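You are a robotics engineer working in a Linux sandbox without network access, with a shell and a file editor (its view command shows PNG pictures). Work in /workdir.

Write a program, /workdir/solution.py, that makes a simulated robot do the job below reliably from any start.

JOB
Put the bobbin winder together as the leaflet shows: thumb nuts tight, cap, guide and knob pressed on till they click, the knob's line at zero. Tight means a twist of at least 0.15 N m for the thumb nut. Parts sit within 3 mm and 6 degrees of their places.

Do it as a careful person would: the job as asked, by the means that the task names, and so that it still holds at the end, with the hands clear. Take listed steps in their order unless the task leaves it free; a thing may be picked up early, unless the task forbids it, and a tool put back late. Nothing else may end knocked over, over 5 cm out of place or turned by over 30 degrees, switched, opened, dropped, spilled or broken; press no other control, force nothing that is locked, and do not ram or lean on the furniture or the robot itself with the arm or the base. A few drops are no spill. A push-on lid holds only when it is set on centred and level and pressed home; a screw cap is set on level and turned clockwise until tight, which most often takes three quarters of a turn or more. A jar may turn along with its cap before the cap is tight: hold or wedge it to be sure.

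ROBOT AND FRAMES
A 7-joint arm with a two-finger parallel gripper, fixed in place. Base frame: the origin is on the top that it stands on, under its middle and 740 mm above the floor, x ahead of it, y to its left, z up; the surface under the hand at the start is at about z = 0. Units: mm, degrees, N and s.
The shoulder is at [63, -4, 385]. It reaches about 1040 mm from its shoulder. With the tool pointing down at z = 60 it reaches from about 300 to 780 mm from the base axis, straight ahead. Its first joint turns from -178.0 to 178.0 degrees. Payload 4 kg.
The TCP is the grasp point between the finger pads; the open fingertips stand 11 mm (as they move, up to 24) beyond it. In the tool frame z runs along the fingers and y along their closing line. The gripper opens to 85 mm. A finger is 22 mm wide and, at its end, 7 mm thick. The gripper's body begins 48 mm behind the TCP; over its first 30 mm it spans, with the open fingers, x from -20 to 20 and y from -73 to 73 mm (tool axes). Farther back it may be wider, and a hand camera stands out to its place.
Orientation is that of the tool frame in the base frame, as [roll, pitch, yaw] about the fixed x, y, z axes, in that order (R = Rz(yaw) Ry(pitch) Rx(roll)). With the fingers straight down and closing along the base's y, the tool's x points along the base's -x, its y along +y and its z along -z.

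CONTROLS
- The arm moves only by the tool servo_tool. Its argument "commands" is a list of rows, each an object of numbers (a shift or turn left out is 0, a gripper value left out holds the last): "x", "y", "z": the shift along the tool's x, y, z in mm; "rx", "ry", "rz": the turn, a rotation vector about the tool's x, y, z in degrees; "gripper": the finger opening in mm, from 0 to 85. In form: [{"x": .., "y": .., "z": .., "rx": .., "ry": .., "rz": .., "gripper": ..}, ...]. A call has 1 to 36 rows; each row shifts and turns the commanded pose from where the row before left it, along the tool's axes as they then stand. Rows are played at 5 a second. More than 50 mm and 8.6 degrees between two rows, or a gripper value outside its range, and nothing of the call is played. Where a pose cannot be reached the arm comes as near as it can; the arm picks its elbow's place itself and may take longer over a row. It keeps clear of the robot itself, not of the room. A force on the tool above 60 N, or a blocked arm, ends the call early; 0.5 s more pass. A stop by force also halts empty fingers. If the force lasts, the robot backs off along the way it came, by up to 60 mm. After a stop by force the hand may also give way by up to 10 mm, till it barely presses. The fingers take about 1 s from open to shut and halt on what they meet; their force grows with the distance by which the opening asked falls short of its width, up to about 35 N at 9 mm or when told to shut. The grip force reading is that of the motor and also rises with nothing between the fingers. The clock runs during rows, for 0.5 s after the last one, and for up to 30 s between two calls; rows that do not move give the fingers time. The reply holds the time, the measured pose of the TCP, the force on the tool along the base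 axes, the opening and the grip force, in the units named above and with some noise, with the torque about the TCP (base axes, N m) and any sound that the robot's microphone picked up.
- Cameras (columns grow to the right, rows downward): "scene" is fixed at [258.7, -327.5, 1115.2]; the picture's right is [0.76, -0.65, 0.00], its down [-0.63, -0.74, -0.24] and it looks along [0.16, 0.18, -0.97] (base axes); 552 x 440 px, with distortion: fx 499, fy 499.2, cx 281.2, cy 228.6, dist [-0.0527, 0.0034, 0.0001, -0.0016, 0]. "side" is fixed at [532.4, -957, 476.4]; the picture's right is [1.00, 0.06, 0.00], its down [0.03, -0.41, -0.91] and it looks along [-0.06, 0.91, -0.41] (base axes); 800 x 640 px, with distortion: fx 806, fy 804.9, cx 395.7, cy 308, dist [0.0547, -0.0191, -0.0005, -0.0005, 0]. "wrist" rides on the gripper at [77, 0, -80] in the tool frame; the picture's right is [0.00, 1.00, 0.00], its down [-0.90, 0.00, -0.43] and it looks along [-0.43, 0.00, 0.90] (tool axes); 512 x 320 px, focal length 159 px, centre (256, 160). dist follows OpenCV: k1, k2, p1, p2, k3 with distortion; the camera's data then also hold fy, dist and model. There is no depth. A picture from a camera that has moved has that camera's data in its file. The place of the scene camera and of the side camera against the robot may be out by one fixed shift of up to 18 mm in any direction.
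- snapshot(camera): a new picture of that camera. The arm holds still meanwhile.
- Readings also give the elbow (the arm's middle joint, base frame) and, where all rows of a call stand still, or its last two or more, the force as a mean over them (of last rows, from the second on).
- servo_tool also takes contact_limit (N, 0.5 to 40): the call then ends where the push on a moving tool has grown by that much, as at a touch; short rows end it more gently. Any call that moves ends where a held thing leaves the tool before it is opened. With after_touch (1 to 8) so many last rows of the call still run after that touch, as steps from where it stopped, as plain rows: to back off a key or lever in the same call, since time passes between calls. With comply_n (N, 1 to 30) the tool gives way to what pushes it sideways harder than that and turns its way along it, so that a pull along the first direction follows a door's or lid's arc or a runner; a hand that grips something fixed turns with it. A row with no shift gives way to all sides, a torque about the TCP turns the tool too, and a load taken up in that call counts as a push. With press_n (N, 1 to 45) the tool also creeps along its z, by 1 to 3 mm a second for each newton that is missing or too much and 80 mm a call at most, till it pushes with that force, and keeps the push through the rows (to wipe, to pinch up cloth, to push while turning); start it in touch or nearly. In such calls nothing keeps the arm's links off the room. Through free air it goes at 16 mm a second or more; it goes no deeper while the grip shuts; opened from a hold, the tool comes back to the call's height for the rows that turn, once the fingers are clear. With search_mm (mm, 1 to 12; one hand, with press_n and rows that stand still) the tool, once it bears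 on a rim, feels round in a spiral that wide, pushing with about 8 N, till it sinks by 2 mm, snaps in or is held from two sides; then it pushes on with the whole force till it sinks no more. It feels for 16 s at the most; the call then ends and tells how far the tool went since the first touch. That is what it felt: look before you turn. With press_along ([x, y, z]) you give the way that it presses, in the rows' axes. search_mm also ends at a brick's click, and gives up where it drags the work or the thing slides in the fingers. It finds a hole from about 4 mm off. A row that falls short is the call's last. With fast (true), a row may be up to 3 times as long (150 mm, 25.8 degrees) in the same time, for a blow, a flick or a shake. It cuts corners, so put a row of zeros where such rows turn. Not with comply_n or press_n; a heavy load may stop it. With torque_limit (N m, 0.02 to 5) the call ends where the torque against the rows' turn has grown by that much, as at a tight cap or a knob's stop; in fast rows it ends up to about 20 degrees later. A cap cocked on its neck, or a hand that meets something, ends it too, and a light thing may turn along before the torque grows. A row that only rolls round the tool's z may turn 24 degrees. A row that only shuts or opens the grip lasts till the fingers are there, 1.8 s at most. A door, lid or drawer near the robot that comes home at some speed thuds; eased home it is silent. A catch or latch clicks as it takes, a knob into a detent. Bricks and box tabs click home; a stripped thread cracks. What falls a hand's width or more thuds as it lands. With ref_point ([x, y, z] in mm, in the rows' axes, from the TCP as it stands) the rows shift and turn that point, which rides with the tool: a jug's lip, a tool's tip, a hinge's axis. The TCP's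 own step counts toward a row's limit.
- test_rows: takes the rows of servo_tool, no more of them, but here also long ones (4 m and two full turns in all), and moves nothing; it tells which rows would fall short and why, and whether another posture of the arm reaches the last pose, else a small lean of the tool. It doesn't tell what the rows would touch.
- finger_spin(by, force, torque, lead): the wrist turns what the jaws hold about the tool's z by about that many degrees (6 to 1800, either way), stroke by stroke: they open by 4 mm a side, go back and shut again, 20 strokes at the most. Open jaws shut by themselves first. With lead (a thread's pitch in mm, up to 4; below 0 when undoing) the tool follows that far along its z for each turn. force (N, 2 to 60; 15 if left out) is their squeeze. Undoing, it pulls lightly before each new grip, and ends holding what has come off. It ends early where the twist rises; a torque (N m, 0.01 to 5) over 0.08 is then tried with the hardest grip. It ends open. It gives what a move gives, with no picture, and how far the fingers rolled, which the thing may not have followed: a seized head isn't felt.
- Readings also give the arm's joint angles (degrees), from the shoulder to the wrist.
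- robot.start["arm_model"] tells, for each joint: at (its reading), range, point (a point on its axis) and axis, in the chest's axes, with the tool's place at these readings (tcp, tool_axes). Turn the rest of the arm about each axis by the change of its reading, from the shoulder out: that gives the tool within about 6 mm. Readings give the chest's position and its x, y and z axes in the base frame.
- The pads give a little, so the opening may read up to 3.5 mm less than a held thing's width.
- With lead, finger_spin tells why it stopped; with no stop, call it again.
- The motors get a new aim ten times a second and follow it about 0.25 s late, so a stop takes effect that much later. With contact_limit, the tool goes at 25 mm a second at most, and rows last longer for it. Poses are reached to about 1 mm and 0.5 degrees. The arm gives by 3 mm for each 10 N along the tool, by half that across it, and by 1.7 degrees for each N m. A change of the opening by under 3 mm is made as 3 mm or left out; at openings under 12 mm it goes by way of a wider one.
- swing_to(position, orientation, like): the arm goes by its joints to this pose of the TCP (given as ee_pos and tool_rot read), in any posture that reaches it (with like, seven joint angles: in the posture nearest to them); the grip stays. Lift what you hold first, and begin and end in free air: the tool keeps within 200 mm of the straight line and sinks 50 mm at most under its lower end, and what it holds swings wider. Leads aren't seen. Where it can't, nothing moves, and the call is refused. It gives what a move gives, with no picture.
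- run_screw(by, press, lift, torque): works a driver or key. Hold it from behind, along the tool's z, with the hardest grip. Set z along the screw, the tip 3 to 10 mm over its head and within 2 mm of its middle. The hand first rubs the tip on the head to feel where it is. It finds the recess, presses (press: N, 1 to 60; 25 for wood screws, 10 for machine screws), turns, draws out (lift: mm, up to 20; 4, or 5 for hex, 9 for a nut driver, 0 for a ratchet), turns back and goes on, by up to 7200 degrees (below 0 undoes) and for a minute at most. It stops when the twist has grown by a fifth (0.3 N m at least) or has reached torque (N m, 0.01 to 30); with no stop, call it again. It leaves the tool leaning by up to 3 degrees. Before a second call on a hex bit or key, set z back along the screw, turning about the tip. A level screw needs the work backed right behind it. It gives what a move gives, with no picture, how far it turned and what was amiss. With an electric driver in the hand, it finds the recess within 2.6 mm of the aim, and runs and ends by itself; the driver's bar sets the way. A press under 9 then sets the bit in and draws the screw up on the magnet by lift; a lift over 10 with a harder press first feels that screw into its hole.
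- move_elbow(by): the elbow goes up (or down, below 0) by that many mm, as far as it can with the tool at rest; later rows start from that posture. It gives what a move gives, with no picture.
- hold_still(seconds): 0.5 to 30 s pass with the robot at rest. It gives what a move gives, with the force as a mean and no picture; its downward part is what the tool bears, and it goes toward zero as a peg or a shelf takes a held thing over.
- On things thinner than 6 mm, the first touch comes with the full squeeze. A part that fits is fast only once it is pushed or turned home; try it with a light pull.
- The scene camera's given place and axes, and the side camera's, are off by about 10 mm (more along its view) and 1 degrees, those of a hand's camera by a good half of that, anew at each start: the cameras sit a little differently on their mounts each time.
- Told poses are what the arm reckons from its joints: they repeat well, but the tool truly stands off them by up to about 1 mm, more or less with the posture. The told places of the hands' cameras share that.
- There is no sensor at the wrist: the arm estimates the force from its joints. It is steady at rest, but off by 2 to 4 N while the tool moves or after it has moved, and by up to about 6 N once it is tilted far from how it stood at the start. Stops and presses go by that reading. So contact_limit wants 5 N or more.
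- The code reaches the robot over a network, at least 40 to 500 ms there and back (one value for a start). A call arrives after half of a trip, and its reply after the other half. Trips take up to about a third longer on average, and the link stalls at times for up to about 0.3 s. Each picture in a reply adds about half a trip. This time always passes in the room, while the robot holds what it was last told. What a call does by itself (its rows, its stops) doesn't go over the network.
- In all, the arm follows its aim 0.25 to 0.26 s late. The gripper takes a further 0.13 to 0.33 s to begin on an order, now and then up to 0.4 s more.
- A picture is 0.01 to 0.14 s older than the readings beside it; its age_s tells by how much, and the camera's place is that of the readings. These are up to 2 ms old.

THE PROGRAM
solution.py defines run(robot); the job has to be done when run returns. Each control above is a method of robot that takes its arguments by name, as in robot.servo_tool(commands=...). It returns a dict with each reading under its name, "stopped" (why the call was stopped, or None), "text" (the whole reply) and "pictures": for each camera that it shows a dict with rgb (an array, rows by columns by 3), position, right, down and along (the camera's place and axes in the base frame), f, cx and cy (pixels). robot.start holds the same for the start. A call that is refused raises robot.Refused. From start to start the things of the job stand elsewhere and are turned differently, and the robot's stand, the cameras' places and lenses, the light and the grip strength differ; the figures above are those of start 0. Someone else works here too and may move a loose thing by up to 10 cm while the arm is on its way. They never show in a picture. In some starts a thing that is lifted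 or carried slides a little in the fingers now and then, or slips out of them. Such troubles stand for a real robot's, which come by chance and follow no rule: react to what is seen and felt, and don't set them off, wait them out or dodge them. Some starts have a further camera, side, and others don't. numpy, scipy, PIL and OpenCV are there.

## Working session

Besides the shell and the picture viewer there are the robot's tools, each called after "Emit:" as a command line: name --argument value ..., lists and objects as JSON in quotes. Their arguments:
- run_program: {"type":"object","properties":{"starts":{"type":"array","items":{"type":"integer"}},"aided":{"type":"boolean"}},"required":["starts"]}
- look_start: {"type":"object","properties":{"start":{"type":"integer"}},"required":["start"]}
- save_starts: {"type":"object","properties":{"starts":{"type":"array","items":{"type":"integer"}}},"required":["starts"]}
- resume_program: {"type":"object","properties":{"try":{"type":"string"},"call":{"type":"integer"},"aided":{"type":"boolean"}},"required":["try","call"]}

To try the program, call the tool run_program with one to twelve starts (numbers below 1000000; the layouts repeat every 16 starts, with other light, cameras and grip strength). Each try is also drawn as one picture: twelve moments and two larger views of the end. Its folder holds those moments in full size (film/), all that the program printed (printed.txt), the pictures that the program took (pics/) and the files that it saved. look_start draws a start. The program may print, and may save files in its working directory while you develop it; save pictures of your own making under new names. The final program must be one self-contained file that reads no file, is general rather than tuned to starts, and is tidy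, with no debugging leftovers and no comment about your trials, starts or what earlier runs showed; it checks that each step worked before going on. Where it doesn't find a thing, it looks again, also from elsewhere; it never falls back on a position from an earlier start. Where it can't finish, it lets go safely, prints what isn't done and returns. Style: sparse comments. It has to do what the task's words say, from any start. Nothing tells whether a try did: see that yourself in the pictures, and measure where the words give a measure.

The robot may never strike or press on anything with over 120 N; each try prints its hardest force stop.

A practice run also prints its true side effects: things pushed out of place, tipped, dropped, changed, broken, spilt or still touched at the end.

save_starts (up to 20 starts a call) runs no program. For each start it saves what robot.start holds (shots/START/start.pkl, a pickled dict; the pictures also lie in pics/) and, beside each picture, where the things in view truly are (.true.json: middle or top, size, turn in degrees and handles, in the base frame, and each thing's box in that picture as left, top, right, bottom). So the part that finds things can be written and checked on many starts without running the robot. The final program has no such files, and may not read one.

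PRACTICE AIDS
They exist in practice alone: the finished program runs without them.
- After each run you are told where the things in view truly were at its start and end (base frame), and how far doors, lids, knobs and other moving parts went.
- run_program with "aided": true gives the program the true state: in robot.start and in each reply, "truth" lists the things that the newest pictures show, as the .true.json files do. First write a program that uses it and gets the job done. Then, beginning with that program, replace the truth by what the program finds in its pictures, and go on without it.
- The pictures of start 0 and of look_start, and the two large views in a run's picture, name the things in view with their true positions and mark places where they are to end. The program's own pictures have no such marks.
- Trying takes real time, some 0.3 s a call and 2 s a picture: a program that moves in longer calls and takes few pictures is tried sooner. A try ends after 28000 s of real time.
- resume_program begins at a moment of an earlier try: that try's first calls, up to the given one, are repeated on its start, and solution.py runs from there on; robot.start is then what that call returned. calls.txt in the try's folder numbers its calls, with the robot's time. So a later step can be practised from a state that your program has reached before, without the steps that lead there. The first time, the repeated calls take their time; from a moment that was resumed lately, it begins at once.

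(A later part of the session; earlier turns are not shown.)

```bash
cd /workdir; cat src/f_arm.py
```

```text
# ---------------------------------------------------------------- the arm

class Arm:
    """Kinematics from the robot's own model, for many postures at once."""

    def __init__(self, start):
        model = start['arm_model']
        chest = frame(start['chest position'], np.array(start['chest axes']).T)
        self.rest, self.limits = np.array(model['at'], float), np.array(model['range'], float)
        self.points = apply(chest, model['point'])
        axes = np.array(model['axis']) @ chest[:3, :3].T
        self.axes = axes / norm(axes, axis=1)[:, None]
        self.tool = chest @ frame(model['tcp'], Rotation.from_matrix(np.array(model['tool_axes']).T).as_matrix())
        self.skew = np.cross(np.eye(3), self.axes[:, None])
        self.foot = self.points[0] * [1, 1, 0]

    def forward(self, joints):
        """Tool poses, and the points and axes of the joints."""
        angles = np.radians(joints - self.rest)[..., None, None]
        turns = np.eye(3) + np.sin(angles) * self.skew + (1 - np.cos(angles)) * (self.skew @ self.skew)
        rotation, shift = np.tile(np.eye(3), (len(joints), 1, 1)), np.zeros((len(joints), 3))
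        points, axes = [], []
        for number, (point, axis) in enumerate(zip(self.points, self.axes)):
            points.append(rotation @ point + shift)
            axes.append(rotation @ axis)
            rotation = rotation @ turns[:, number]
            shift = points[-1] - rotation @ point
        poses = np.tile(np.eye(4), (len(joints), 1, 1))
        poses[:, :3, :3], poses[:, :3, 3] = rotation, shift
        return poses @ self.tool, np.stack(points, 1), np.stack(axes, 1)

    def solve(self, poses, seeds, rounds=25):
        """Joints that reach the poses with the seeds' upper-arm twist, and how far inside their range."""
        joints, free = np.array(seeds, float), [0, 1, 3, 4, 5, 6]
        todo = np.arange(len(joints))
        for _ in range(rounds):
            now, points, axes = self.forward(joints[todo])
            twist = Rotation.from_matrix(poses[todo, :3, :3] @ now[:, :3, :3].transpose(0, 2, 1)).as_rotvec()
            error = np.hstack([(poses[todo, :3, 3] - now[:, :3, 3]) / 300, twist])
            slope = np.concatenate([np.cross(axes, now[:, None, :3, 3] - points) / 300, axes], 2)[:, free]
            damped = slope @ slope.transpose(0, 2, 1) + 3e-4 * np.eye(6)
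            step = np.linalg.solve(damped, slope @ error[..., None])[..., 0]
            step *= np.minimum(1, 0.6 / (abs(step).max(1, keepdims=True) + 1e-9))
            joints[np.ix_(todo, free)] += np.degrees(step)
            todo = todo[abs(error).max(1) > 3e-3]
            if not len(todo):
                break
        joints = wrap(joints)
        spare = self.spare(joints).min(1)
        spare[todo] = -np.inf
        return joints, spare

    def spare(self, joints):
        return np.minimum(joints - self.limits[:, 0], self.limits[:, 1] - joints)

    def postures(self, poses):
        """For each pose its easiest posture and a cost, which is infinite out of reach."""
        poses, twists = np.array(poses), np.array([0, 30, -30, 60, -60])
        wrists = poses[:, :3, 3] - 310 * poses[:, :3, 2] - self.foot
        bearing = np.degrees(np.arctan2(wrists[:, 1], wrists[:, 0]))
        seeds = np.tile([0.0, 45, 0, 95, 0, 40, 0], (len(poses), len(twists), 1))
        seeds[..., 0], seeds[..., 2] = bearing[:, None] + 0.6 * twists, twists
        seeds, goals = seeds.reshape(-1, 7), np.repeat(poses, len(twists), 0)
        off = self.forward(seeds)[0][:, :3, :3].transpose(0, 2, 1) @ goals[:, :3, :3]
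        roll = np.degrees(np.arctan2(off[:, 1, 0] - off[:, 0, 1], off[:, 0, 0] + off[:, 1, 1]))
        seeds[:, 6] = roll * np.sign(self.axes[6] @ self.tool[:3, 2])
        joints, spare = self.solve(goals, seeds)
        flipped = wrap(joints * [1, 1, 1, 1, 1, -1, 1] + [0, 0, 0, 0, 180, 0, 180])
        joints = np.stack([joints, flipped], 1)
        room = self.spare(joints)
        cost = ((np.maximum(0, 1 - room / [25, 15, 25, 12, 35, 15, 40]) ** 2 * [3, 3, 3, 2, 3, 3, 3]).sum(-1)
                + np.maximum(0, 1 - abs(joints[..., 5]) / 25) + np.maximum(0, 1 - joints[..., 3] / 40) * 3
                + (abs(joints[..., 2]) / 70) ** 2 + (abs(joints[..., 4]) / 130) ** 2)
        usable = (room > [3, 3, 3, 1, 8, 3, 8]).all(-1) & np.isfinite(spare)[:, None] & (joints[..., 3] > 15)
        cost = np.where(usable, cost, np.inf).reshape(len(poses), -1)
        best, rows = cost.argmin(1), np.arange(len(poses))
        return joints.reshape(len(poses), -1, 7)[rows, best], cost[rows, best]

    def plain_routes(self, ends):
        """Ways between two postures, direct or lifted at either end; shortest first."""
        lifted = []
        for joints, tool in zip(ends, self.forward(ends)[0]):
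            out = (tool[:3, 3] - self.foot) * [1, 1, 0]
            inward = out * (420 / norm(out) - 1)
            poses = np.array([shifted(tool, rise * UP + pull * inward)
                              for rise, pull in ((70, 0), (150, 0), (150, 0.5), (250, 0.2), (250, 0.8), (380, 0.8))])
            found, spare = self.solve(poses, np.tile(joints, (len(poses), 1)))
            found = found[(spare > 2) & (abs(found - joints).max(1) < 100) & (poses[:, 2, 3] < 560)]
            lifted.append([[]] + [[q] for q in found] + [[joints - [0, lean, 0, 0, 0, 0, 0]] for lean in (15, 30)])
        routes = [[ends[0], *a, *b, ends[1]] for a in lifted[0] for b in lifted[1]]
        return sorted(routes, key=lambda route: abs(np.diff(route, axis=0))[:, :6].max(1).sum() + 10 * len(route))

    def sought_route(self, ends, is_free):
        """A way found by growing a tree of postures from either end, or None."""
        low = np.maximum(ends.min(0) - [35, 40, 25, 35, 40, 40, 50], self.limits[:, 0] + 6)
        high = np.minimum(ends.max(0) + [35, 5, 25, 10, 40, 40, 50], self.limits[:, 1] - 6)
        trees = [[ends[0]]], [[ends[1]]]
        for number in range(300):
            own, other = trees[number % 2], trees[1 - number % 2]
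            aim = CHANCE.uniform(low, high)
            branch = min(own, key=lambda branch: stride(branch[-1], aim))
            bud = branch[-1] + (aim - branch[-1]) * min(1, CHANCE.uniform(40, 300) / stride(branch[-1], aim))
            if is_free(branch[-1], bud):
                own.append(branch + [bud])
                facing = min(other, key=lambda branch: stride(branch[-1], bud))
                if is_free(bud, facing[-1]):
                    route = (own[-1] + facing[::-1])[::-1 if number % 2 else 1]
                    for i in reversed(range(1, len(route) - 1)):
                        if is_free(route[i - 1], route[i + 1]):
                            del route[i]
                    return route
        return None


def box_distances(points, boxes, most=45):
    """How far each box is from the nearest point, up to most; points are given as three rows."""
    low, high = boxes[:, ::2].astype(np.float32), boxes[:, 1::2].astype(np.float32)
    near = ((points > low.min(0)[:, None] - most) & (points < high.max(0)[:, None] + most)).all(0)
    squares = 0
    for row, a, b in zip(points[:, near], low.T[..., None], high.T[..., None]):
        squares = squares + (row - np.clip(row, a, b)) ** 2
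    return np.sqrt(squares.min(1, initial=most ** 2))


class Space:
    """What the hand and the arm have to keep clear of: things, a floor, and a fence round the bench."""
    MARGINS = np.array([1.5] * 4 + [4] * 4 + [6, 6, 8, 8, 8, 10])

    def __init__(self, arm, things, fence, floor=0.0):
        self.arm, self.floor = arm, floor
        self.normals, self.offsets = sides_of(fence)
        points = np.vstack([apply(pose, shape.skin()) for shape, pose in things])
        self.points = np.ascontiguousarray(points.T, np.float32)
        self.tall = points[(points[:, 2] > 90) & (norm((points - arm.foot)[:, :2], axis=1) > 60)][::2]

    def seen_from(self, pose):
        back = inv(pose).astype(np.float32)
        return back[:3, :3] @ self.points + back[:3, 3:]

    def room(self, tool, gap, load=None):
        """Distance to spare round the hand; load is a held shape with its pose in the tool's frame."""
        boxes = hand_boxes(gap)
        # The very tips are meant to come close to whatever bears a part.
        boxes[:4, 5] -= [6, 6, 3, 3]
        ways = np.vstack([-UP, np.c_[self.normals, np.zeros(len(self.normals))]])
        turned_ways = (ways @ tool[:3, :3])[:, None]
        extents = np.maximum(boxes[:, ::2] * turned_ways, boxes[:, 1::2] * turned_ways).sum(-1)
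        planes = (np.r_[-self.floor, self.offsets - 10] - ways @ tool[:3, 3])[:, None] - extents
        distances = np.minimum(box_distances(self.seen_from(tool), boxes), planes.min(0))
        room = (distances - np.where(distances > 0, self.MARGINS, 10)).min()
        if load is not None:
            shape, pose = load
            bounds = np.stack([shape.corners.min(0), shape.corners.max(0)], 1).reshape(1, 6)
            lowest = apply(tool @ pose, shape.corners)[:, 2].min()
            room = min(room, box_distances(self.seen_from(tool @ pose), bounds)[0] - 2, lowest - 2)
        return room

    def arm_room(self, tool, joint_points):
        chain = [*joint_points[[1, 3, 5]], apply(tool, [0, 0, -190])]
        room = np.inf
        for a, b, radius in zip(chain, chain[1:], (60, 60, 55)):
            share = np.clip((self.tall - a) @ (b - a) / ((b - a) @ (b - a)), 0, 1)
            nearest = norm(self.tall - a - share[:, None] * (b - a), axis=1).min()
            room = min(room, min(nearest, b[2], (self.offsets - self.normals @ b[:2]).min()) - radius)
        return room

    def room_along(self, poses, gap, least=0.0):
        room, way = np.inf, [poses[0]]
        for pose in poses[1:]:
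            way += between(way[-1], pose, 16, 8)
        for tool in sorted(way, key=lambda tool: tool[2, 3]):
            room = min(room, self.room(tool, gap))
            if room < least:
                break
        return room

    def clearances(self, joints, gap, load):
        """Yields the number and the room of each posture, the lowest tool first."""
        tools, points, _ = self.arm.forward(joints)
        for i in np.argsort(tools[:, 2, 3]):
            yield i, min(self.room(tools[i], gap, load), self.arm_room(tools[i], points[i]))

    def routes(self, ends, gap, load, berths):
        """Yields free ways between two postures, with a wide berth first; it narrows toward the ends."""
        marks = np.array([[0, 0, 0, 1], [90, 0, -100, 1]]).T
        places = self.arm.forward(ends)[0] @ marks
        tight = [min(room, 0) for _, room in sorted(self.clearances(ends, gap, load))]

        def is_free(*route):
            joints = np.vstack([np.linspace(a, b, int(stride(a, b) / 8) + 2) for a, b in zip(route, route[1:])])
            gone = norm((self.arm.forward(joints)[0] @ marks)[:, None] - places, axis=2).max(-1)
            least = np.minimum((tight + 0.25 * gone).min(1) - 3, berth)
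            return all(room >= least[i] for i, room in self.clearances(joints, gap, load))

        plain = self.arm.plain_routes(ends)
        for berth in berths:
            yield from (route for route in plain if is_free(*route))
            if berth < 20:
                yield from filter(None, (self.arm.sought_route(ends, is_free) for _ in range(2)))


def stride(a, b):
    """A measure of how far the arm sweeps between two postures."""
    return abs(b - a) @ [4, 4, 3, 3, 2, 2, 1]


def between(start, end, step, angle, least=1):
    """Poses on the straight way from start to end."""
    shift, twist = end[:3, 3] - start[:3, 3], turn_of(end[:3, :3] @ start[:3, :3].T)
    count = max(int(max(norm(shift) / step, norm(twist) / angle)) + 1, least)
    return [nudged(start, np.r_[shift, twist] * i / count) for i in range(1, count + 1)]


def rows_through(poses):
    steps = [inv(a) @ b for a, b in zip(poses, poses[1:])]
    return [dict(zip(('x', 'y', 'z', 'rx', 'ry', 'rz'), map(float, np.r_[s[:3, 3], turn_of(s)]))) for s in steps]


class Hand:
    """The robot's controls, with its latest readings."""

    def __init__(self, robot):
        self.robot, self.arm = robot, Arm(robot.start)
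        self.holding, self.clicked = None, False
        self.note(robot.start)
        picture = robot.start['pictures']['wrist']
        self.aim, self.camera, self.mount = self.tool, inv(self.tool) @ camera_pose(picture), np.eye(4)
        self.wood = wood_tint(tint_of(picture['rgb']))
        self.view = View(picture, self.camera, self.mount, self.tool, self.gap, self.wood)

    def note(self, reply):
        self.reply = reply
        self.tool = frame(reply['ee_pos'], Rotation.from_euler('xyz', reply['tool_rot'], degrees=True).as_matrix())
        self.joints, self.gap = np.array(reply['joint angles'], float), reply['finger_gap']
        self.clicked |= bool(re.search(r'heard:.*(snap|click)', reply['text']))

    def call(self, name, aim=None, **arguments):
        """Runs a control and returns why it stopped early, or None; aim is the pose that it asks for."""
        self.note(getattr(self.robot, name)(**arguments))
        trace(self, name, arguments)  #DBG
        stopped = self.reply['stopped']
        # The arm lands with some scatter, which is not to be carried into the next rows.
        near = aim is not None and not stopped and apart(aim, self.tool)[0] < 1.5
        self.aim = between(aim, self.tool, np.inf, np.inf, 2)[0] if near else self.tool
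        if self.holding and self.holding.has_gone(stopped):
            self.holding = None
            raise Lost('the part slipped out of the fingers')
        return stopped

    def wait(self, seconds=0.5):
        self.call('hold_still', self.aim, seconds=seconds)

    def look(self):
        self.wait()
        reply = self.robot.snapshot(camera='wrist')
        self.view = View(reply['pictures']['wrist'], self.camera, self.mount, self.tool, self.gap, self.wood)
        keep(self, reply)  #DBG
        return self.view

    def footprint(self):
        """Points round the ground that the arm now covers."""
        joints = self.arm.forward(self.joints[None])[1][0]
        return np.vstack([circle(85, 0, point)[:, :2] for point in joints[[1, 3, 5]]]
                         + [circle(40, 0, apply(self.tool, point))[:, :2]
                            for point in itertools.product((-50, 90), (-65, 65), (0,))])

    def grip(self, opening):
        self.holding = None
        self.call('servo_tool', self.aim, commands=[{'gripper': float(opening)}])

    def calm_fingers(self):
        """Waits till the opening is steady; on felt the fingers chatter for a while."""
        gaps = [self.gap]
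        while len(gaps) < 3 or np.ptp(gaps[-3:]) > 0.8 and len(gaps) < 15:
            self.wait()
            gaps.append(self.gap)

    def glide(self, *poses, step=25.0, **limits):
        """Moves on straight lines through the poses; returns why it stopped early, or None."""
        path = [self.aim]
        for pose in poses:
            path += between(path[-1], pose, step, 6)
        for first in range(0, len(path) - 1, 36):
            leg = path[first:first + 37]
            stopped = self.call('servo_tool', leg[-1], commands=rows_through(leg), **limits)
            if stopped:
                return stopped
        return None

    def press_down(self, force, seconds, **search):
        self.call('servo_tool', commands=[{}] * int(5 * seconds), press_n=force,
                  press_along=(-self.tool[2, :3]).tolist(), **search)

    def swing(self, joints, pose=None, splits=2):
        """Goes to a posture; a swing that is refused is tried in halves."""
        maybe_drop(self, joints)  #DBG
        pose = self.arm.forward(joints[None])[0][0] if pose is None else pose
        angles = Rotation.from_matrix(pose[:3, :3]).as_euler('xyz', degrees=True)
        try:
            stopped = self.call('swing_to', pose, position=pose[:3, 3].tolist(), orientation=angles.tolist(),
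                                like=joints.tolist())
        except self.robot.Refused:
            print('   refused', self.joints.round(), joints.round(), splits)  #DBG
            if not splits or abs(joints - self.joints).max() < 20:
                raise
            self.swing((self.joints + joints) / 2, None, splits - 1)
            return self.swing(joints, pose, splits - 1)
        if stopped:
            raise Trouble(f'the arm was stopped on its way: {stopped}')

    def travel(self, pose, joints, space, load=None, berths=(28, 14, 4)):
        """Swings to the pose by a free route."""
        for refusals in range(3):
            routes = space.routes(np.array([self.joints, joints]), self.gap, load, berths)
            route = next(itertools.islice(routes, refusals, None), None)
            if route is None:
                break
            try:
                for stop in route[1:]:
                    legs = int(abs(stop - self.joints)[:6].max() / 60) + 1
                    for leg in np.linspace(self.joints, stop, legs + 1)[1:]:
                        self.swing(leg, pose if np.allclose(leg, joints) else None)
                return
            except self.robot.Refused:
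                continue
        raise NoWay('no free way there')
```

```bash
cd /workdir; cat src/g_bench.py src/h_scout.py
```

```text
# ---------------------------------------------------------------- what is where

class Part:
    """A loose thing, with a score and a pose for each kind that it could be.

    It stands on 'nothing' but a flat top, on the 'rack', or on its 'pin'.
    """

    def __init__(self, options, on='nothing'):
        self.options, self.on = options, on
        self.kind = max(options, key=lambda kind: options[kind][0])
        self.misses, self.stirred = 0, False

    @property
    def score(self):
        return self.options[self.kind][0]

    @property
    def pose(self):
        return self.options[self.kind][1]

    @property
    def centre(self):
        return apply(self.pose, self.kind.centre)

    @property
    def solid(self):
        return self.kind.shape, self.pose

    @property
    def flat(self):
        return self.on == 'nothing' and np.ptp(apply(self.pose, self.kind.body)[:, 2]) < 5

    def put(self, pose, on):
        pose = self.kind.flipped(pose) if self.kind.flips and pose[2, 2] < -0.7 else pose
        self.options, self.on = {self.kind: (0.8, pose)}, on


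class Bench:
    """The bench and the things on it, as last seen.

    fast: the part for the next step has been felt to seat, to click or to come tight.
    """

    def __init__(self):
        self.outline = self.housing = self.leaflet = self.rack = None
        self.parts, self.mounted, self.steps = [], [], list(STEPS)
        self.surveyed = self.fast = False

    def widen(self, views):
        known = [] if self.outline is None else [self.outline]
        self.outline = hull(np.vstack(known + [wood_seen(view) for view in views]))

    def find_fixtures(self, views):
        self.housing = find_housing(views, self.outline)
        if self.housing is not None:
            self.leaflet = find_leaflet(views, self.outline, self.housing)
            self.rack = None
            self.rack = find_rack(views, self.outline, self.fixtures())
        if any(pose is None for pose in (self.housing, self.leaflet, self.rack)):
            return False
        self.parts = self.rack_parts()
        return True

    def rack_parts(self):
        """The parts of a full rack."""
        places = [(name, [x, 0, 24]) for name in PEGS for x in PEGS[name]] + [('mast', [0, 0, RACK_TOP + 1])]
        return [Part({KINDS[name]: (0.8, self.rack @ frame(at))}, 'rack') for name, at in places]

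    def refit_fixtures(self, views):
        self.leaflet = refit_leaflet(views, self.leaflet)
        near = sorted(views, key=lambda view: norm(view.eye - apply(self.rack, [115, 0, 0])))[:4]
        others = [(HOUSING, self.housing), (LEAFLET, self.leaflet)]
        rack = best_shift(near, FULL_RACK, self.rack, level_grid(14, 2), others, half=1.2)[0]
        self.move_rack(refine(near, FULL_RACK, rack, (3, 3, 0, 0, 0, 2), others, (3, 2, 1.5, 1), step=2.5)[0])

    def move_rack(self, pose):
        for part in self.parts:
            if part.on == 'rack':
                part.put(pose @ inv(self.rack) @ part.pose, 'rack')
        self.rack = pose

    def track_rack(self, views):
        others = [(shape, pose) for shape, pose in self.things() if shape is not RACK]
        pose = track(views, RACK, self.rack, others, 0.35)
        if pose is not None:
            self.move_rack(shifted(pose, -pose[2, 3] * UP))

    def track_housing(self, views, held=()):
        others = [(shape, pose) for shape, pose in self.things() if shape is not HOUSING]
        pose = track(views, HOUSING, shifted(self.housing, -self.housing[2, 3] * UP), others + list(held), 0.55)
        if pose is None:
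            raise Trouble('the housing is not where it was')
        self.housing = pose

    def fixtures(self):
        things = [(STAND, np.eye(4)), (HOUSING, self.housing), (LEAFLET, self.leaflet), (RACK, self.rack)]
        return ([(shape, pose) for shape, pose in things if pose is not None]
                + [(kind.shape, self.housing @ pose) for kind, pose in self.mounted])

    def things(self, without=None):
        return self.fixtures() + [part.solid for part in self.parts if part is not without and part.on != 'hand']

    def free_spots(self, foot, near, without):
        """Clear places on the bench within easy reach, best first."""
        spots = level_grid(640, 30) + foot
        spots = spots[(norm(spots - foot, axis=1) > 300) & (inside(self.outline, spots) > 90)]
        taken = np.vstack([apply(pose, shape.skin()[::5])[:, :2] for shape, pose in self.things(without)])
        clear = cKDTree(taken).query(spots[:, :2])[0]
        merit = np.minimum(clear, 130) - 0.05 * norm(spots - near, axis=1)
        merit -= 0.15 * abs(norm(spots - foot, axis=1) - 470)
        chosen = []
        for index in np.argsort(-merit):
            if clear[index] > 45 and all(norm(spots[index] - spot) > 70 for spot in chosen):
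                chosen.append(spots[index])
        return chosen

    def open_side(self, part, foot):
        """The level shift that gives a part the most room and keeps it on the top that bears it."""
        body, ground = apply(part.pose, part.kind.shape.corners), self.outline
        taken = np.vstack([apply(pose, shape.skin()) for shape, pose in self.things(part)])
        tree = cKDTree(taken[taken[:, 2] > body[:, 2].min() + 3, :2])
        if body[:, 2].min() > RACK_TOP / 2:
            shape, pose = (HOUSING, self.housing) if body[:, 2].min() > DECK - 10 else (RACK, self.rack)
            ground = hull(apply(pose, shape.corners)[:, :2])

        def merit(shift):
            room = min(tree.query((body + shift)[:, :2])[0].min(), inside(self.outline, body + shift).min(), 60)
            over = max(10 - inside(ground, part.centre + shift), 0)
            return room - 0.15 * abs(norm(part.centre + shift - foot) - 470) - 10 * over

        shifts = np.vstack([circle(length, 0) for length in (15, 25, 40)])
        return max(shifts, key=lambda shift: sum(merit(share * shift) for share in (0.3, 0.6, 1)))

    def scan(self, views):
        """Brings the loose parts up to date with these views."""
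        for part in [part for part in self.parts if part.on == 'nothing']:
            core = apply(part.pose, part.kind.core)
            seen = [view for view in views if view.shows(core, self.things(part), 6, 0).all()]
            view = min(seen, key=lambda view: norm(view.eye - part.centre), default=None)
            if view and view.grain(part.centre) < 2.5 and view.share(view.wood, core) > 0.6:
                print('   gone', part.kind.name, part.centre.round())  #DBG
                self.parts.remove(part)
        wanted = [step.kind for step in self.steps]
        placed = [part.kind for part in self.parts if part.on != 'nothing']
        kinds = [kind for kind in KINDS.values() if wanted.count(kind) > placed.count(kind)]
        for view in views:
            sure = [part for part in self.parts
                    if part.on != 'nothing' or part.score > 0.55 or part.kind.name == 'cone']
            known = self.fixtures() + [part.solid for part in sure]
            for colour, pixel, area in blobs(view, known, self.outline):
                options = identify(view, views, kinds, colour, pixel, area, known)
                if options:
                    self.admit(Part(options))

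    def admit(self, part):
        """Adds a part, or pools it with those already known at its place."""

        def is_same(other):
            colours, widths = {other.kind.colour, part.kind.colour}, (other.kind.width, part.kind.width)
            alike = len(colours) == 1 or colours <= set(PLAIN)
            if alike and other.on == 'nothing' and overlap(other.solid, part.solid):
                return True
            return norm(other.centre - part.centre) < (0.4 * sum(widths) + 4 if alike else 0.5 * max(widths) + 2)

        rivals = list(filter(is_same, self.parts))
        options = {}
        for kind, (score, pose) in itertools.chain(*(one.options.items() for one in [*rivals, part])):
            if score > options.get(kind, (0,))[0]:
                options[kind] = score, pose
        best = Part(options)
        if best.score > 0.3 and all(other.on == 'nothing' for other in rivals):
            kept = rivals[0] if rivals else part
            if not rivals: print('   new', best.kind.name, round(best.score, 2), best.centre.round(), lean_of(best.pose).round())  #DBG
            kept.options, kept.kind = options, best.kind
            kept.stirred |= self.surveyed and not rivals
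            self.parts = [other for other in self.parts if other not in rivals] + [kept]

    def review(self, part, views):
        """Judges a part anew from closer views. If it is not seen, it is first doubted and then forgotten."""
        if part.on == 'rack':
            self.track_rack(views)
        others, reach = self.things(part), 6 if part.on == 'nothing' else 3
        options = {kind: refit(views, kind, pose, others, reach, (2, 2, 0.5, 0, 0, 8))
                   for kind, (_, pose) in part.options.items()}
        print('   review', {k.name: round(float(v[0]), 2) for k, v in options.items()}, apply(options[part.kind][1], part.kind.centre).round(1))  #DBG
        # The mast mirrors what is round it; only the fingers can tell that it has left the rack.
        if part.on == 'rack' and part.kind.name == 'mast' and part.misses < 2:
            options[part.kind] = 0.8, options[part.kind][1]
        if max(score for score, _ in options.values()) >= 0.3:
            part.options, part.stirred = options, False
        elif part.stirred:
            self.parts.remove(part)
        else:
            part.stirred = True

    def settle(self, part, views, least=0.3):
        """Finds out how a part rests that has been dropped or moved."""
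        kind, others = part.kind, self.things(part)
        floor = apply(part.pose, kind.shape.corners)[:, 2].min()
        spot = np.r_[part.centre[:2], min((0.0, RACK_TOP, DECK, BLOCK), key=lambda level: abs(level - floor))]
        score, pose = seek(views, kind, spot, 16, others)
        if score < 0.55:
            leaning = seek_leaning(views, kind, spot, 22, others)
            score, pose = leaning if leaning[0] > max(score + 0.12, 0.4) else (score, pose)
        print('   settled', round(score, 2), pose is not None and (apply(pose, kind.centre).round(), lean_of(pose).round()), pose is not None and truth_of(JOB[0], kind, pose), len(views))  #DBG
        part.options[kind], part.stirred = (score, part.pose if pose is None else pose), False
        if score < least:
            del part.options[kind]
            if max([score for score, _ in part.options.values()] + [0]) < 0.4:
                self.parts.remove(part)
            else:
                part.kind = Part(part.options).kind

    def missing(self):
        return {step.kind for step, part in zip(self.steps, self.share_out()) if part is None}

    def on_pin(self, part, views):
        """The score and the pose of the next step's part, if it stands anywhere on its pin."""
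        step, others = self.steps[0], self.things(part)
        kind, seat = step.kind, self.housing @ step.seat
        start, slack = seat @ frame(yaw=heading((inv(seat) @ part.pose)[:, 0])), (0.5, 0.5, 1.5, 0, 0, 4)
        heights = np.array_split(np.arange(0, step.entry - step.height + 2, 0.5)[:, None] * UP, 2)
        home = judge(views, kind, start, others, slack)
        leans = level_grid(45, 9) if kind.height < 0.4 * kind.width else level_grid(15, 7)
        cocked = [start @ frame(rotation=turn(lean)) for lean in leans]
        high = max((best_of([best_shift(views, kind.shape, pose, shifts, others) for pose in cocked], 2, views, kind,
                            others, (0.7, 0.7, 1.5, 4, 4, 4)) for shifts in heights), key=lambda fit: fit[0])
        print('   on pin', round(home[0], 2), (inv(seat) @ home[1])[:3, 3].round(1), '|', round(high[0], 2), (inv(seat) @ high[1])[:3, 3].round(1), lean_of(high[1]).round(), self.fast, truth_of(JOB[0], kind, home[1]))  #DBG
        score, pose = high if high[0] > home[0] + 0.15 else home
        # A fit that reaches below the seat is that of the part's twin underneath.
        twin = self.mounted and self.mounted[-1][0] is kind and apply(inv(seat) @ pose, kind.body)[:, 2].min() < -2.5
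        return 0.0 if twin and not self.fast else score, pose

    def is_home(self, pose):
        """Whether the next step is done if its part sits so."""
        step = self.steps[0]
        off, period = inv(self.housing @ step.seat) @ pose, step.kind.period or 1
        askew = abs((heading(off[:, 0]) + period / 2) % period - period / 2)
        print('   tick', off[:3, 3].round(1), round(askew, 1))  #DBG
        return (self.fast or step.fit == 'loose') and off[2, 3] < (4 if self.fast else 2.6) and askew < 4

    def inspect(self, part, views, glance=False):
        """Finds how a part sits on its pin. A glance counts only if it bears out what was felt."""
        score, pose = self.on_pin(part, views)
        part.stirred = glance and (part.kind.lined or not (self.fast and score > 0.45 and self.is_home(pose)))
        if score > (0.2 if self.fast else 0.4):
            part.put(pose, 'pin')
        elif not part.stirred:
            self.parts.remove(part)

    def share_out(self):
        """The part for each of the steps still to do, or None where there is none."""
        wanted = [step.kind for step in self.steps]
        scores = np.array([[part.options.get(kind, (0,))[0] for part in self.parts] + [0] for kind in wanted])
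        merits = np.where(scores > np.maximum(0.6 * scores.max(0), 0.29), scores - 0.2, 0) ** 2
        shares = [None] * len(wanted)
        for row, column in zip(*linear_sum_assignment(merits, maximize=True)):
            if merits[row, column]:
                shares[row] = self.parts[column]
                shares[row].kind = wanted[row]
        return shares

    def candidates(self):
        """The parts that suit the next step; one that is on its pin rules the others out."""
        parts = [part for part in self.share_out() if part and part.kind is self.steps[0].kind]
        return [part for part in parts if part.on == 'pin'] or sorted(parts, key=lambda part: part.misses)

    def tick_off(self):
        """Counts the next step as done if its part was last seen home on its pin."""
        part = next((part for part in self.parts if part.on == 'pin'), None)
        if part is None or part.stirred or not self.is_home(part.pose):
            return False
        seat = self.steps.pop(0).seat
        self.parts.remove(part)
        self.mounted.append((part.kind, seat @ frame(yaw=heading((inv(self.housing @ seat) @ part.pose)[:, 0]))))
        self.fast = False
        return True
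# ---------------------------------------------------------------- looking round

class Scout:
    """Moves the camera about to fill in the bench."""

    def __init__(self, hand, bench):
        self.hand, self.bench = hand, bench
        self.home = hand.footprint()
        self.rounds, self.dead_ends, self.mirages = 0, [], collections.deque(maxlen=6)

    def space(self, without=None, floor=0.0):
        bench = self.bench
        things = bench.things(without)
        # A part that is lost may have fallen on to its pin.
        if bench.surveyed and not bench.candidates():
            things.append((bench.steps[0].kind.shape, bench.housing @ bench.steps[0].seat))
        return Space(self.hand.arm, things, hull(np.vstack([bench.outline, self.home])), floor)

    def visit(self, pose, joints, space):
        """A view from this pose, or None if there is no free way to it."""
        points = self.hand.arm.forward(joints[None])[1][0]
        if min(space.room(pose, self.hand.gap), space.arm_room(pose, points)) < 12:
            return None
        try:
            self.hand.travel(pose, joints, space, berths=(28, 14))
        except NoWay:
            return None
        return self.hand.look()

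    def stations(self, height, spacing):
        """Reachable poses that turn the camera to the ground; they differ from round to round."""
        poses, phase = [], 0.37 * self.rounds % 1
        self.rounds += 1
        for radius in np.arange(130 + phase * spacing, 850, spacing):
            for bearing in np.arange(phase, 2 * np.pi * radius / spacing) * np.degrees(spacing / radius):
                position = self.hand.arm.foot + turn([0, 0, bearing]) @ [radius, 0, height]
                poses += [frame(position, pointing_down(bearing + yaw, tilt))
                          for yaw, tilt in ((0, 28), (0, 45), (80, 22), (-80, 22), (0, -10))]
        joints, costs = self.hand.arm.postures(poses)
        return [(pose, q) for pose, q, cost in zip(poses, joints, costs) if cost < 3]

    def sweep(self, floor, margin, least):
        """Yields views from above the floor, till the bench and a margin round it have been seen."""
        cells = level_grid(1500, 40) + self.hand.arm.foot
        unseen, stations = np.ones(len(cells), bool), self.stations(floor + 45, 0.3 * floor + 70)
        for _ in range(20):
            space, fixtures = self.space(floor=floor), self.bench.fixtures()
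            wanted = np.nonzero(unseen & (inside(self.bench.outline, cells) > -margin))[0]

            def covered(view, screens):
                near = wanted[norm((cells[wanted] - view.eye)[:, :2], axis=1) < 1.2 * view.eye[2]]
                return near[view.shows(cells[near], screens, 12)]

            def worth(station, screens):
                count = len(covered(self.hand.view.moved(station[0]), screens))
                return count / (1 + abs(station[1] - self.hand.joints).max() / 200) * (count >= least)

            ranked = sorted((s for s in stations if space.room(s[0], self.hand.gap) > 12), key=lambda s: -worth(s, ()))
            scored = [(worth(station, fixtures), station) for station in ranked[:40]]
            views = (self.visit(*station, space) for score, station in sorted(scored, key=lambda s: -s[0]) if score)
            view = next(filter(None, views), None)
            if view is None:
                return
            unseen[covered(view, fixtures)] = False
            yield view

    def views_of(self, point, distance, floor, count, tilts=(5, 22, 42), slant=0.0):
        """Views of a point from well spread sides and tilts; slant favours those that look most from the side."""
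        poses, fixtures = [], self.bench.fixtures()
        for yaw, tilt in itertools.product(range(0, 360, 20), tilts):
            pose = frame(rotation=pointing_down(yaw, tilt))
            pose = shifted(pose, point - apply(self.hand.view.moved(pose).pose, [0, -0.1 * distance, distance]))
            if self.hand.view.moved(pose).shows(point[None], fixtures, shrink=4)[0]:
                poses.append(pose)
        postures = self.hand.arm.postures(poses) if poses else ([], [])
        options = [(pose, q) for pose, q, cost in zip(poses, *postures) if cost < 4]
        space, views = self.space(floor=floor), []

        def novelty(option):
            turns = [norm(turn_of(inv(view.tool) @ option[0])) for view in views]
            return min(turns + [62]) - 0.12 * abs(option[1] - self.hand.joints).max() - slant * option[0][2, 0]

        while options and len(views) < count:
            options.sort(key=novelty)
            views += filter(None, [self.visit(*options.pop(), space)])
        return views or [self.hand.look()]

    def close_views(self, part, count):
        """Views that tell how high a part is and which way up."""
        return self.views_of(part.centre, 150 + part.kind.shape.radius, 15, count, (-28, -12, 5, 22, 38), 45)

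    def survey(self):
        """Finds the fixtures from on high, then the camera's place on the hand, then the loose parts."""
        hand, bench = self.hand, self.bench
        views = [hand.view]
        bench.widen(views)
        hand.glide(shifted(hand.tool, max(0, 350 - hand.tool[2, 3]) * UP))
        for _ in range(3):
            for view in self.sweep(300, 120, 25):
                views.append(view)
                bench.widen([view])
            if bench.find_fixtures(views):
                break
        else:
            raise Trouble('the housing, the leaflet or the rack was not found')
        for distance in (210, 260, 310):
            close = self.views_of(apply(bench.housing, DECK * UP), distance, 120, 7)
            found = calibrate(close, bench.housing, hand.mount)
            if found:
                break
        else:
            raise Trouble('the housing could not be measured')
        hand.mount, bench.housing = found
        for view in views:
            view.pose = view.told @ hand.mount
        bench.outline = None
        bench.widen(views + close)
        bench.refit_fixtures(views + close)
        low = list(self.sweep(110, -10, 4))
        bench.refit_fixtures(low + close)
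        bench.scan(low + close)

    def search(self, near=None):
        """Looks for the parts that are missing, first where one was lost."""
        bench = self.bench
        looks = [self.search_bench, self.search_housing, self.search_rack]
        if near is not None:
            tops = (self.search_housing, HOUSING, bench.housing), (self.search_rack, RACK, bench.rack)
            first = [look for look, shape, pose in tops if inside(hull(apply(pose, shape.corners)[:, :2]), near) > -80]
            looks.sort(key=lambda look: look not in first)
            looks.insert(0, lambda: bench.scan(self.views_of(near, 265, 105, 2)))
        for look in looks:
            if bench.missing():
                look()

    def search_bench(self):
        for view in itertools.chain(self.sweep(110, 0, 4), self.sweep(180, 0, 4)):
            self.bench.scan([view])
            if not self.bench.missing():
                return

    def comb(self, views, spots):
        """Seeks the missing parts on a fixture's top, where they do not stand out by their colour."""
        bench = self.bench
        for kind in bench.missing():
            fits = sorted((seek(views, kind, spot, 25, bench.things()) for spot in spots), key=lambda fit: -fit[0])
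            hints = (Part({kind: fit}) for fit in fits if fit[0] > 0.28)
            fresh = (part for part in hints if all(norm(part.centre - place) > 10 for place in self.mirages))
            for part in itertools.islice(fresh, 2):
                print('   hint', kind.name, round(part.score, 2), part.centre.round())  #DBG
                self.mirages.append(part.centre)
                bench.parts.append(part)
                bench.settle(part, self.close_views(part, 3), 0.45)
                if part in bench.parts:
                    self.mirages.clear()
                    break

    def search_housing(self):
        bench, step = self.bench, self.bench.steps[0]
        views = self.views_of(apply(bench.housing, DECK * UP), 230, 130, 4)
        bench.track_housing(views)
        bench.scan(views)
        if step.kind in bench.missing():
            part = Part({step.kind: (0, bench.housing @ step.seat)}, 'pin')
            part.options[step.kind] = bench.on_pin(part, self.close_views(part, 2))
            bench.parts += [part] * bool(part.score > 0.45)
        spots = [(x, y, DECK) for x in np.linspace(-108, 108, 7) for y in (-52, -17, 17, 52)] + [(100, 22, BLOCK)]
        self.comb(views, apply(bench.housing, spots))

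    def search_rack(self):
        bench = self.bench
        views = self.views_of(apply(bench.rack, [115, 0, RACK_TOP]), 250, 105, 3)
        bench.scan(views)
        for part in bench.rack_parts():
            if part.kind in bench.missing() and all(norm(part.centre - other.centre) > 15 for other in bench.parts):
                part.stirred, part.misses = True, 2
                bench.parts.append(part)
                bench.review(part, views)
        self.comb(views, apply(bench.rack, [(x, y, RACK_TOP) for x in np.linspace(20, 236, 7) for y in (-15, 15)]))
```

```bash
cd /workdir; cat src/i_grasps.py
```

```text
# ---------------------------------------------------------------- planning grasps

BACK_OFF, HOVER = 75.0, 25.0


def backed(tool, distance):
    return tool @ frame([0, 0, -distance])


def tip_corners(rotation, gap):
    """The corners of a fingertip about the TCP, the lower one first."""
    corners = np.array([[-11, 0, fingertip(gap)], [11, 0, fingertip(gap)]]) @ rotation.T
    return corners[np.argsort(corners[:, 2].round(6), kind='stable')]


def level_grasp(width, height, tilt):
    """The tool's pose, camera toward +x, with its fingertips down to the origin of a thing that rises so high."""
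    rotation = pointing_down(0, tilt)
    slant, rise = np.radians(max(abs(tilt), 0.01)), 0.75 * min(height, 16) if height > 3 else 0.5
    ahead = min(rise / np.tan(slant), 22 / np.cos(slant) - rise * np.tan(slant))
    offset = (ahead - rise * np.tan(slant)) / 2 * (1 if tilt >= 0 else -1)
    return frame([-offset, 0, 0] - tip_corners(rotation, width)[0], rotation)


def raising_grasp(kind, tilt):
    """The tool's pose about an upright part such that it can also lie on the side away from the fingers."""
    rotation = pointing_down(0, tilt)
    low, high = tip_corners(rotation, kind.width)
    reach = min(kind.width / 2 - 1.5, 8) * np.sign(tilt)
    return frame([reach - high[0], 0, max(kind.tips, 1.5) - low[2]], rotation)


class Move:
    """A pose of the tool at a part, with the ways there and back and what it all costs."""

    def __init__(self, tool, pose, width, cost=0.0, play=15):
        self.tool, self.hold, self.width, self.cost = tool, inv(tool) @ pose, width, cost
        self.opening = min(width + play, 85)
        self.there = self.back = self.joints = self.stance = None
        self.checked = False

    @property
    def pose(self):
        return self.tool @ self.hold

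    def carried(self, motion):
        """The same move at a part that has undergone this motion."""
        move = copy.copy(self)
        move.tool = motion @ self.tool
        move.there, move.back = (([motion @ pose for pose in way[0]], *way[1:]) for way in (self.there, self.back))
        return move


class Planner:
    """Finds ways to take a part and to set it down. With fine, it tries more and accepts less room."""

    def __init__(self, scout, part, fine=False):
        self.scout, self.arm, self.part, self.kind, self.fine = scout, scout.hand.arm, part, part.kind, fine
        self.with_part, self.without_part = scout.space(), scout.space(part)

    def carrying_picks(self, tilts, leans=(0,), shifts=(0,)):
        """Grasps with the closing line about level; leans tip that line and shifts go across it."""
        kind, pose = self.kind, self.part.pose
        corners = apply(pose, kind.body)
        floor, height = corners[:, 2].min(), np.ptp(corners[:, 2])
        foot = np.r_[apply(pose, kind.shape.middle)[:2], floor]
        standing = abs(pose[2, 2]) > 0.98
        tips = max(kind.tips, 0.4) if self.part.on == 'nothing' else kind.tips
        tips = tips if standing else max(1.5, height / 2 - 8)
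        all_round = standing and not kind.square
        first = heading(pose[:, 0 if standing else 2])
        moves = []
        for side in first + np.arange(0, 360, (5 if self.fine else 15) if all_round else 90):
            place = frame(foot, yaw=side)
            width = kind.width if all_round else np.ptp(corners @ place[:3, 1])
            if not kind.square and abs(place[:3, 1] @ pose[:3, 2]) < 0.1:
                width = kind.width
            held = pose @ frame(yaw=(side - first) * np.sign(pose[2, 2])) if all_round and not kind.period else pose
            for tilt, lean, shift in itertools.product(tilts, (0,) if all_round else leans, shifts):
                play = 25 if height > 60 else 9 if lean or self.fine or self.part.flat else 15
                deepest = max(tips - 1, 0.4) + ((width + play) / 2 + 7) * abs(np.sin(np.radians(lean)))
                if width > 70 or lean and deepest > height / 2 - 1:
                    continue
                grasp = (frame([shift, 0, deepest if lean else tips], turn([lean, 0, 0]))
                         @ level_grasp(width, height - tips, tilt))
                cost = 0.012 * abs(tilt) + 0.008 * max(-tilt, 0) + 0.1 * abs(lean) + abs(shift) / kind.shape.radius
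                cost += (abs(width - kind.width) > 4) + self.part.flat * 0.15 * min(abs(tilt - 35), abs(tilt + 35) + 10)
                moves.append(Move(place @ grasp, held, width, cost, play))
        return self.with_ways(moves)

    def turning_picks(self):
        """Grasps after which a quarter turn about the closing line brings the part nearer to upright."""
        kind, picks = self.kind, []
        shifts = (0, -4, 4, -8, 8) if kind.name == 'bar' else (0,)
        for pick in self.carrying_picks((-40, -35, 45, 50, 55), shifts=shifts):
            pick.stance = turn(-90 * np.sign(pick.tool[2, 0]) * pick.tool[:3, 1]) @ pick.pose[:3, :3]
            before, after = (abs(r[2, 2]) if kind.flips else r[2, 2] for r in (pick.pose, pick.stance))
            if after > before + 0.5 and apply(kind.resting(pick.stance), kind.centre)[2] < max(kind.width, kind.height):
                picks.append(pick)
        return picks

    def raising_picks(self):
        """Grasps of a long, lying part that also serve to stand it up."""
        kind, pose, moves = self.kind, self.part.pose, []
        if abs(pose[2, 2]) > 0.7 or kind.height < 1.5 * kind.width:
            return []
        for pose, tilt in itertools.product([pose, kind.flipped(pose)][:1 + kind.flips], (45, -45, 35, -35, 55, -55)):
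            turned_pose = pose @ frame(yaw=heading(-pose[2, :2] * np.sign(tilt)))
            moves.append(Move(turned_pose @ raising_grasp(kind, tilt), pose if kind.period else turned_pose,
                              kind.width, 0.02 * abs(abs(tilt) - 45) + 0.3 * (tilt < 0), 9 if self.fine else 15))
        return self.with_ways(moves)

    def with_ways(self, picks):
        lift = 5 if self.part.on != 'rack' else 32 if self.kind.name == 'mast' else 10
        for pick in picks:
            lifted = shifted(pick.tool, lift * UP)
            pick.there = [backed(pick.tool, BACK_OFF), pick.tool], pick.opening, self.with_part
            pick.back = [pick.tool, lifted, backed(lifted, BACK_OFF)], pick.width, self.without_part
        return self.reachable(picks)

    def places(self, hold, width, poses, rise):
        """Ways to lower the part, so held, from this far above any of the poses."""
        moves = []
        for pose in poses:
            tool = pose @ inv(hold)
            lowest = tool[2, 3] + tip_corners(tool[:3, :3], width)[0, 2]
            above = max(0, apply(pose, self.kind.shape.corners)[:, 2].min() + 0.4 - lowest) * UP
            move = Move(shifted(tool, above), shifted(pose, above), width, play=11)
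            move.there = [shifted(tool, rise * UP), move.tool], width, self.without_part
            move.back = [move.tool, backed(move.tool, BACK_OFF)], move.opening, self.without_part
            moves.append(move)
        return self.reachable(moves)

    def reachable(self, moves):
        """The moves that the arm can make from end to end, cheapest first."""
        if not moves:
            return []
        joints, costs = self.arm.postures([move.tool for move in moves])
        for ends in ([move.back[0][-1] for move in moves], [move.there[0][0] for move in moves]):
            found, spare = self.arm.solve(np.array(ends), joints)
            costs[(spare < 1) | (abs(found - joints).max(1) > 50)] = np.inf
        for move, start, cost in zip(moves, found, costs):
            gaps = [apart(move.tool, pose) for pose in self.scout.dead_ends]
            move.joints = start
            move.cost += cost + sum(3 * np.exp(-angle / 25) for distance, angle in gaps if distance < 50)
        return sorted((move for move in moves if np.isfinite(move.cost)), key=lambda move: move.cost)

    def cheapest(self, moves):
        """The cheapest move once tight clearance is charged for; None if none is free."""
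        while moves:
            move = min(moves, key=lambda move: move.cost)
            if move.checked:
                return move if np.isfinite(move.cost) else None
            move.cost, move.checked = move.cost + self.tightness(move), True
        return None

    def tightness(self, move):
        room, least = np.inf, -3.5 if self.fine else 0.0
        for poses, gap, space in (move.there, move.back):
            room = min(room, space.room_along(poses, gap, least))
            if room < least:
                return np.inf
        start, space = move.there[0][0], self.without_part
        joint_points = self.arm.forward(move.joints[None])[1][0]
        wide = min(space.arm_room(start, joint_points), space.room(start, move.there[1]) + 5)
        return np.inf if wide < 0 else max(0, 1 - room / 4) ** 2 + max(0, 1 - wide / 30)

    def fitting(self, step, hold, width):
        """The best way to fit the part, so held, or None."""
        seat = self.scout.bench.housing @ step.seat
        poses = [seat @ frame(yaw=yaw) for yaw in range(0, 360, self.kind.period or 15)]
        return self.cheapest(self.places(hold, width, poses, step.entry - step.height + HOVER))

    def direct_pick(self, step):
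        """The best pick that also serves to fit the part, or None."""
        # Tilted far back, the camera no longer sees the line on the knob in the fingers.
        tilts = [tilt for tilt in self.tilts() if tilt >= -20 or self.fine or not self.kind.lined]
        picks = self.carrying_picks(tilts) if self.part.pose[2, 2] > 0.7 else self.raising_picks()
        groups = {}
        for pick in picks:
            groups.setdefault((pick.hold.round(1) + 0.0).tobytes(), []).append(pick)
        best, least = None, np.inf
        for moves in groups.values():
            pick = self.cheapest(moves) if moves[0].cost < least else None
            place = pick and pick.cost < least and self.fitting(step, pick.hold, pick.width)
            if place and pick.cost + place.cost < least:
                best, least = pick, pick.cost + place.cost
        return best

    def tilts(self):
        return range(-40, 61, 5 if self.fine or self.part.flat else 10)

    def spinning_pick(self):
        """A grasp of a nut on its thread, as nearly along it as the arm can."""
        kind, head = self.kind, apply(self.part.pose, [0, 0, 9])
        for slant in range(0, 13, 2):
            tools = [backed(frame(head, pointing_down(yaw, tilt)), fingertip(kind.width) - 6)
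                     for yaw in range(0, 360, 15) for tilt in {slant, -slant}]
            pick = self.cheapest(self.with_ways([Move(tool, self.part.pose, kind.width) for tool in tools]))
            if pick:
                return pick
        return None

    def drag(self):
        """A way to draw the part into the open with the shut fingers on its top, or None."""
        part, moves = self.part, []
        top = np.r_[part.centre[:2], 2 * part.centre[2] - apply(part.pose, self.kind.body)[:, 2].min()]
        way = self.scout.bench.open_side(part, self.arm.foot)
        for yaw, tilt, lean in itertools.product(range(0, 360, 20), (0, 20, -20, 40), (0, 20, -20)):
            rotation = pointing_down(yaw, tilt) @ turn([lean, 0, 0])
            tip = rotation @ [11 * np.sign(-tilt), 7 * np.sign(lean), fingertip(0)]
            move = Move(frame(top - tip, rotation), part.pose, 0, 0.02 * (abs(tilt) + abs(lean)), 0)
            end = shifted(move.tool, way)
            move.there = [backed(move.tool, BACK_OFF), move.tool], 0, self.without_part
            move.back = [move.tool, end, backed(end, BACK_OFF)], 0, self.without_part
            moves.append(move)
        return self.cheapest(self.reachable(moves))

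    def pick(self, step):
        """The best pick; if it has a stance, the part is first to be set down in that."""
        kind, pose = self.kind, self.part.pose
        if self.part.on == 'pin':
            return self.spinning_pick() if step.fit == 'screw' else self.cheapest(self.carrying_picks(self.tilts()))
        pick, slender = self.direct_pick(step), kind.height > 4 * kind.width
        if pick is None and pose[2, 2] < 0.7 and not slender:
            pick = self.staged(self.raising_picks(), np.eye(3)) or self.staged(self.turning_picks())
        shifts = (0, -30, 30, -55, 55) if slender and pose[2, 2] < 0.7 else (0,)
        return pick or self.staged(self.carrying_picks(self.tilts(), range(-24, 25, 8), shifts), pose[:3, :3])

    def staged(self, picks, stance=None):
        """The cheapest of the picks after which the part can be set down, or None."""
        for pick in itertools.islice(self.free_ones(picks), 8):
            pick.stance = pick.stance if stance is None else stance
            if any(next(moves, None) for moves in self.stagings(pick.hold, pick.width, pick.stance, 2)):
                return pick
        return None

    def free_ones(self, moves):
        while move := self.cheapest(moves):
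            moves.remove(move)
            yield move

    def stagings(self, hold, width, stance, count):
        """For each of so many clear spots, the ways to set the part down there."""
        for spot in self.scout.bench.free_spots(self.arm.foot, self.part.centre, self.part)[:count]:
            poses = [self.kind.resting(turn([0, 0, yaw]) @ stance, spot) for yaw in range(0, 360, 20)]
            yield self.free_ones(self.places(hold, width, poses, 45))

    def staging(self, step, hold, width, stance):
        """A way to set the part down where it can well be taken again, or None."""
        fallback, later = None, copy.copy(self)
        later.with_part = self.without_part
        for moves in self.stagings(hold, width, stance, 6):
            for move in itertools.islice(moves, None if self.kind.square or stance[2, 2] < 0.7 else 1):
                fallback = fallback or move
                spot = apply(move.pose, self.kind.centre) * [1, 1, 0]
                later.part = Part({self.kind: (1, self.kind.resting(move.pose[:3, :3], spot))})
                if later.direct_pick(step) or (stance[2, 2] < 0.7 and not later.raising_picks()
                                               and later.staged(later.turning_picks())):
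                    return move
        return fallback
```

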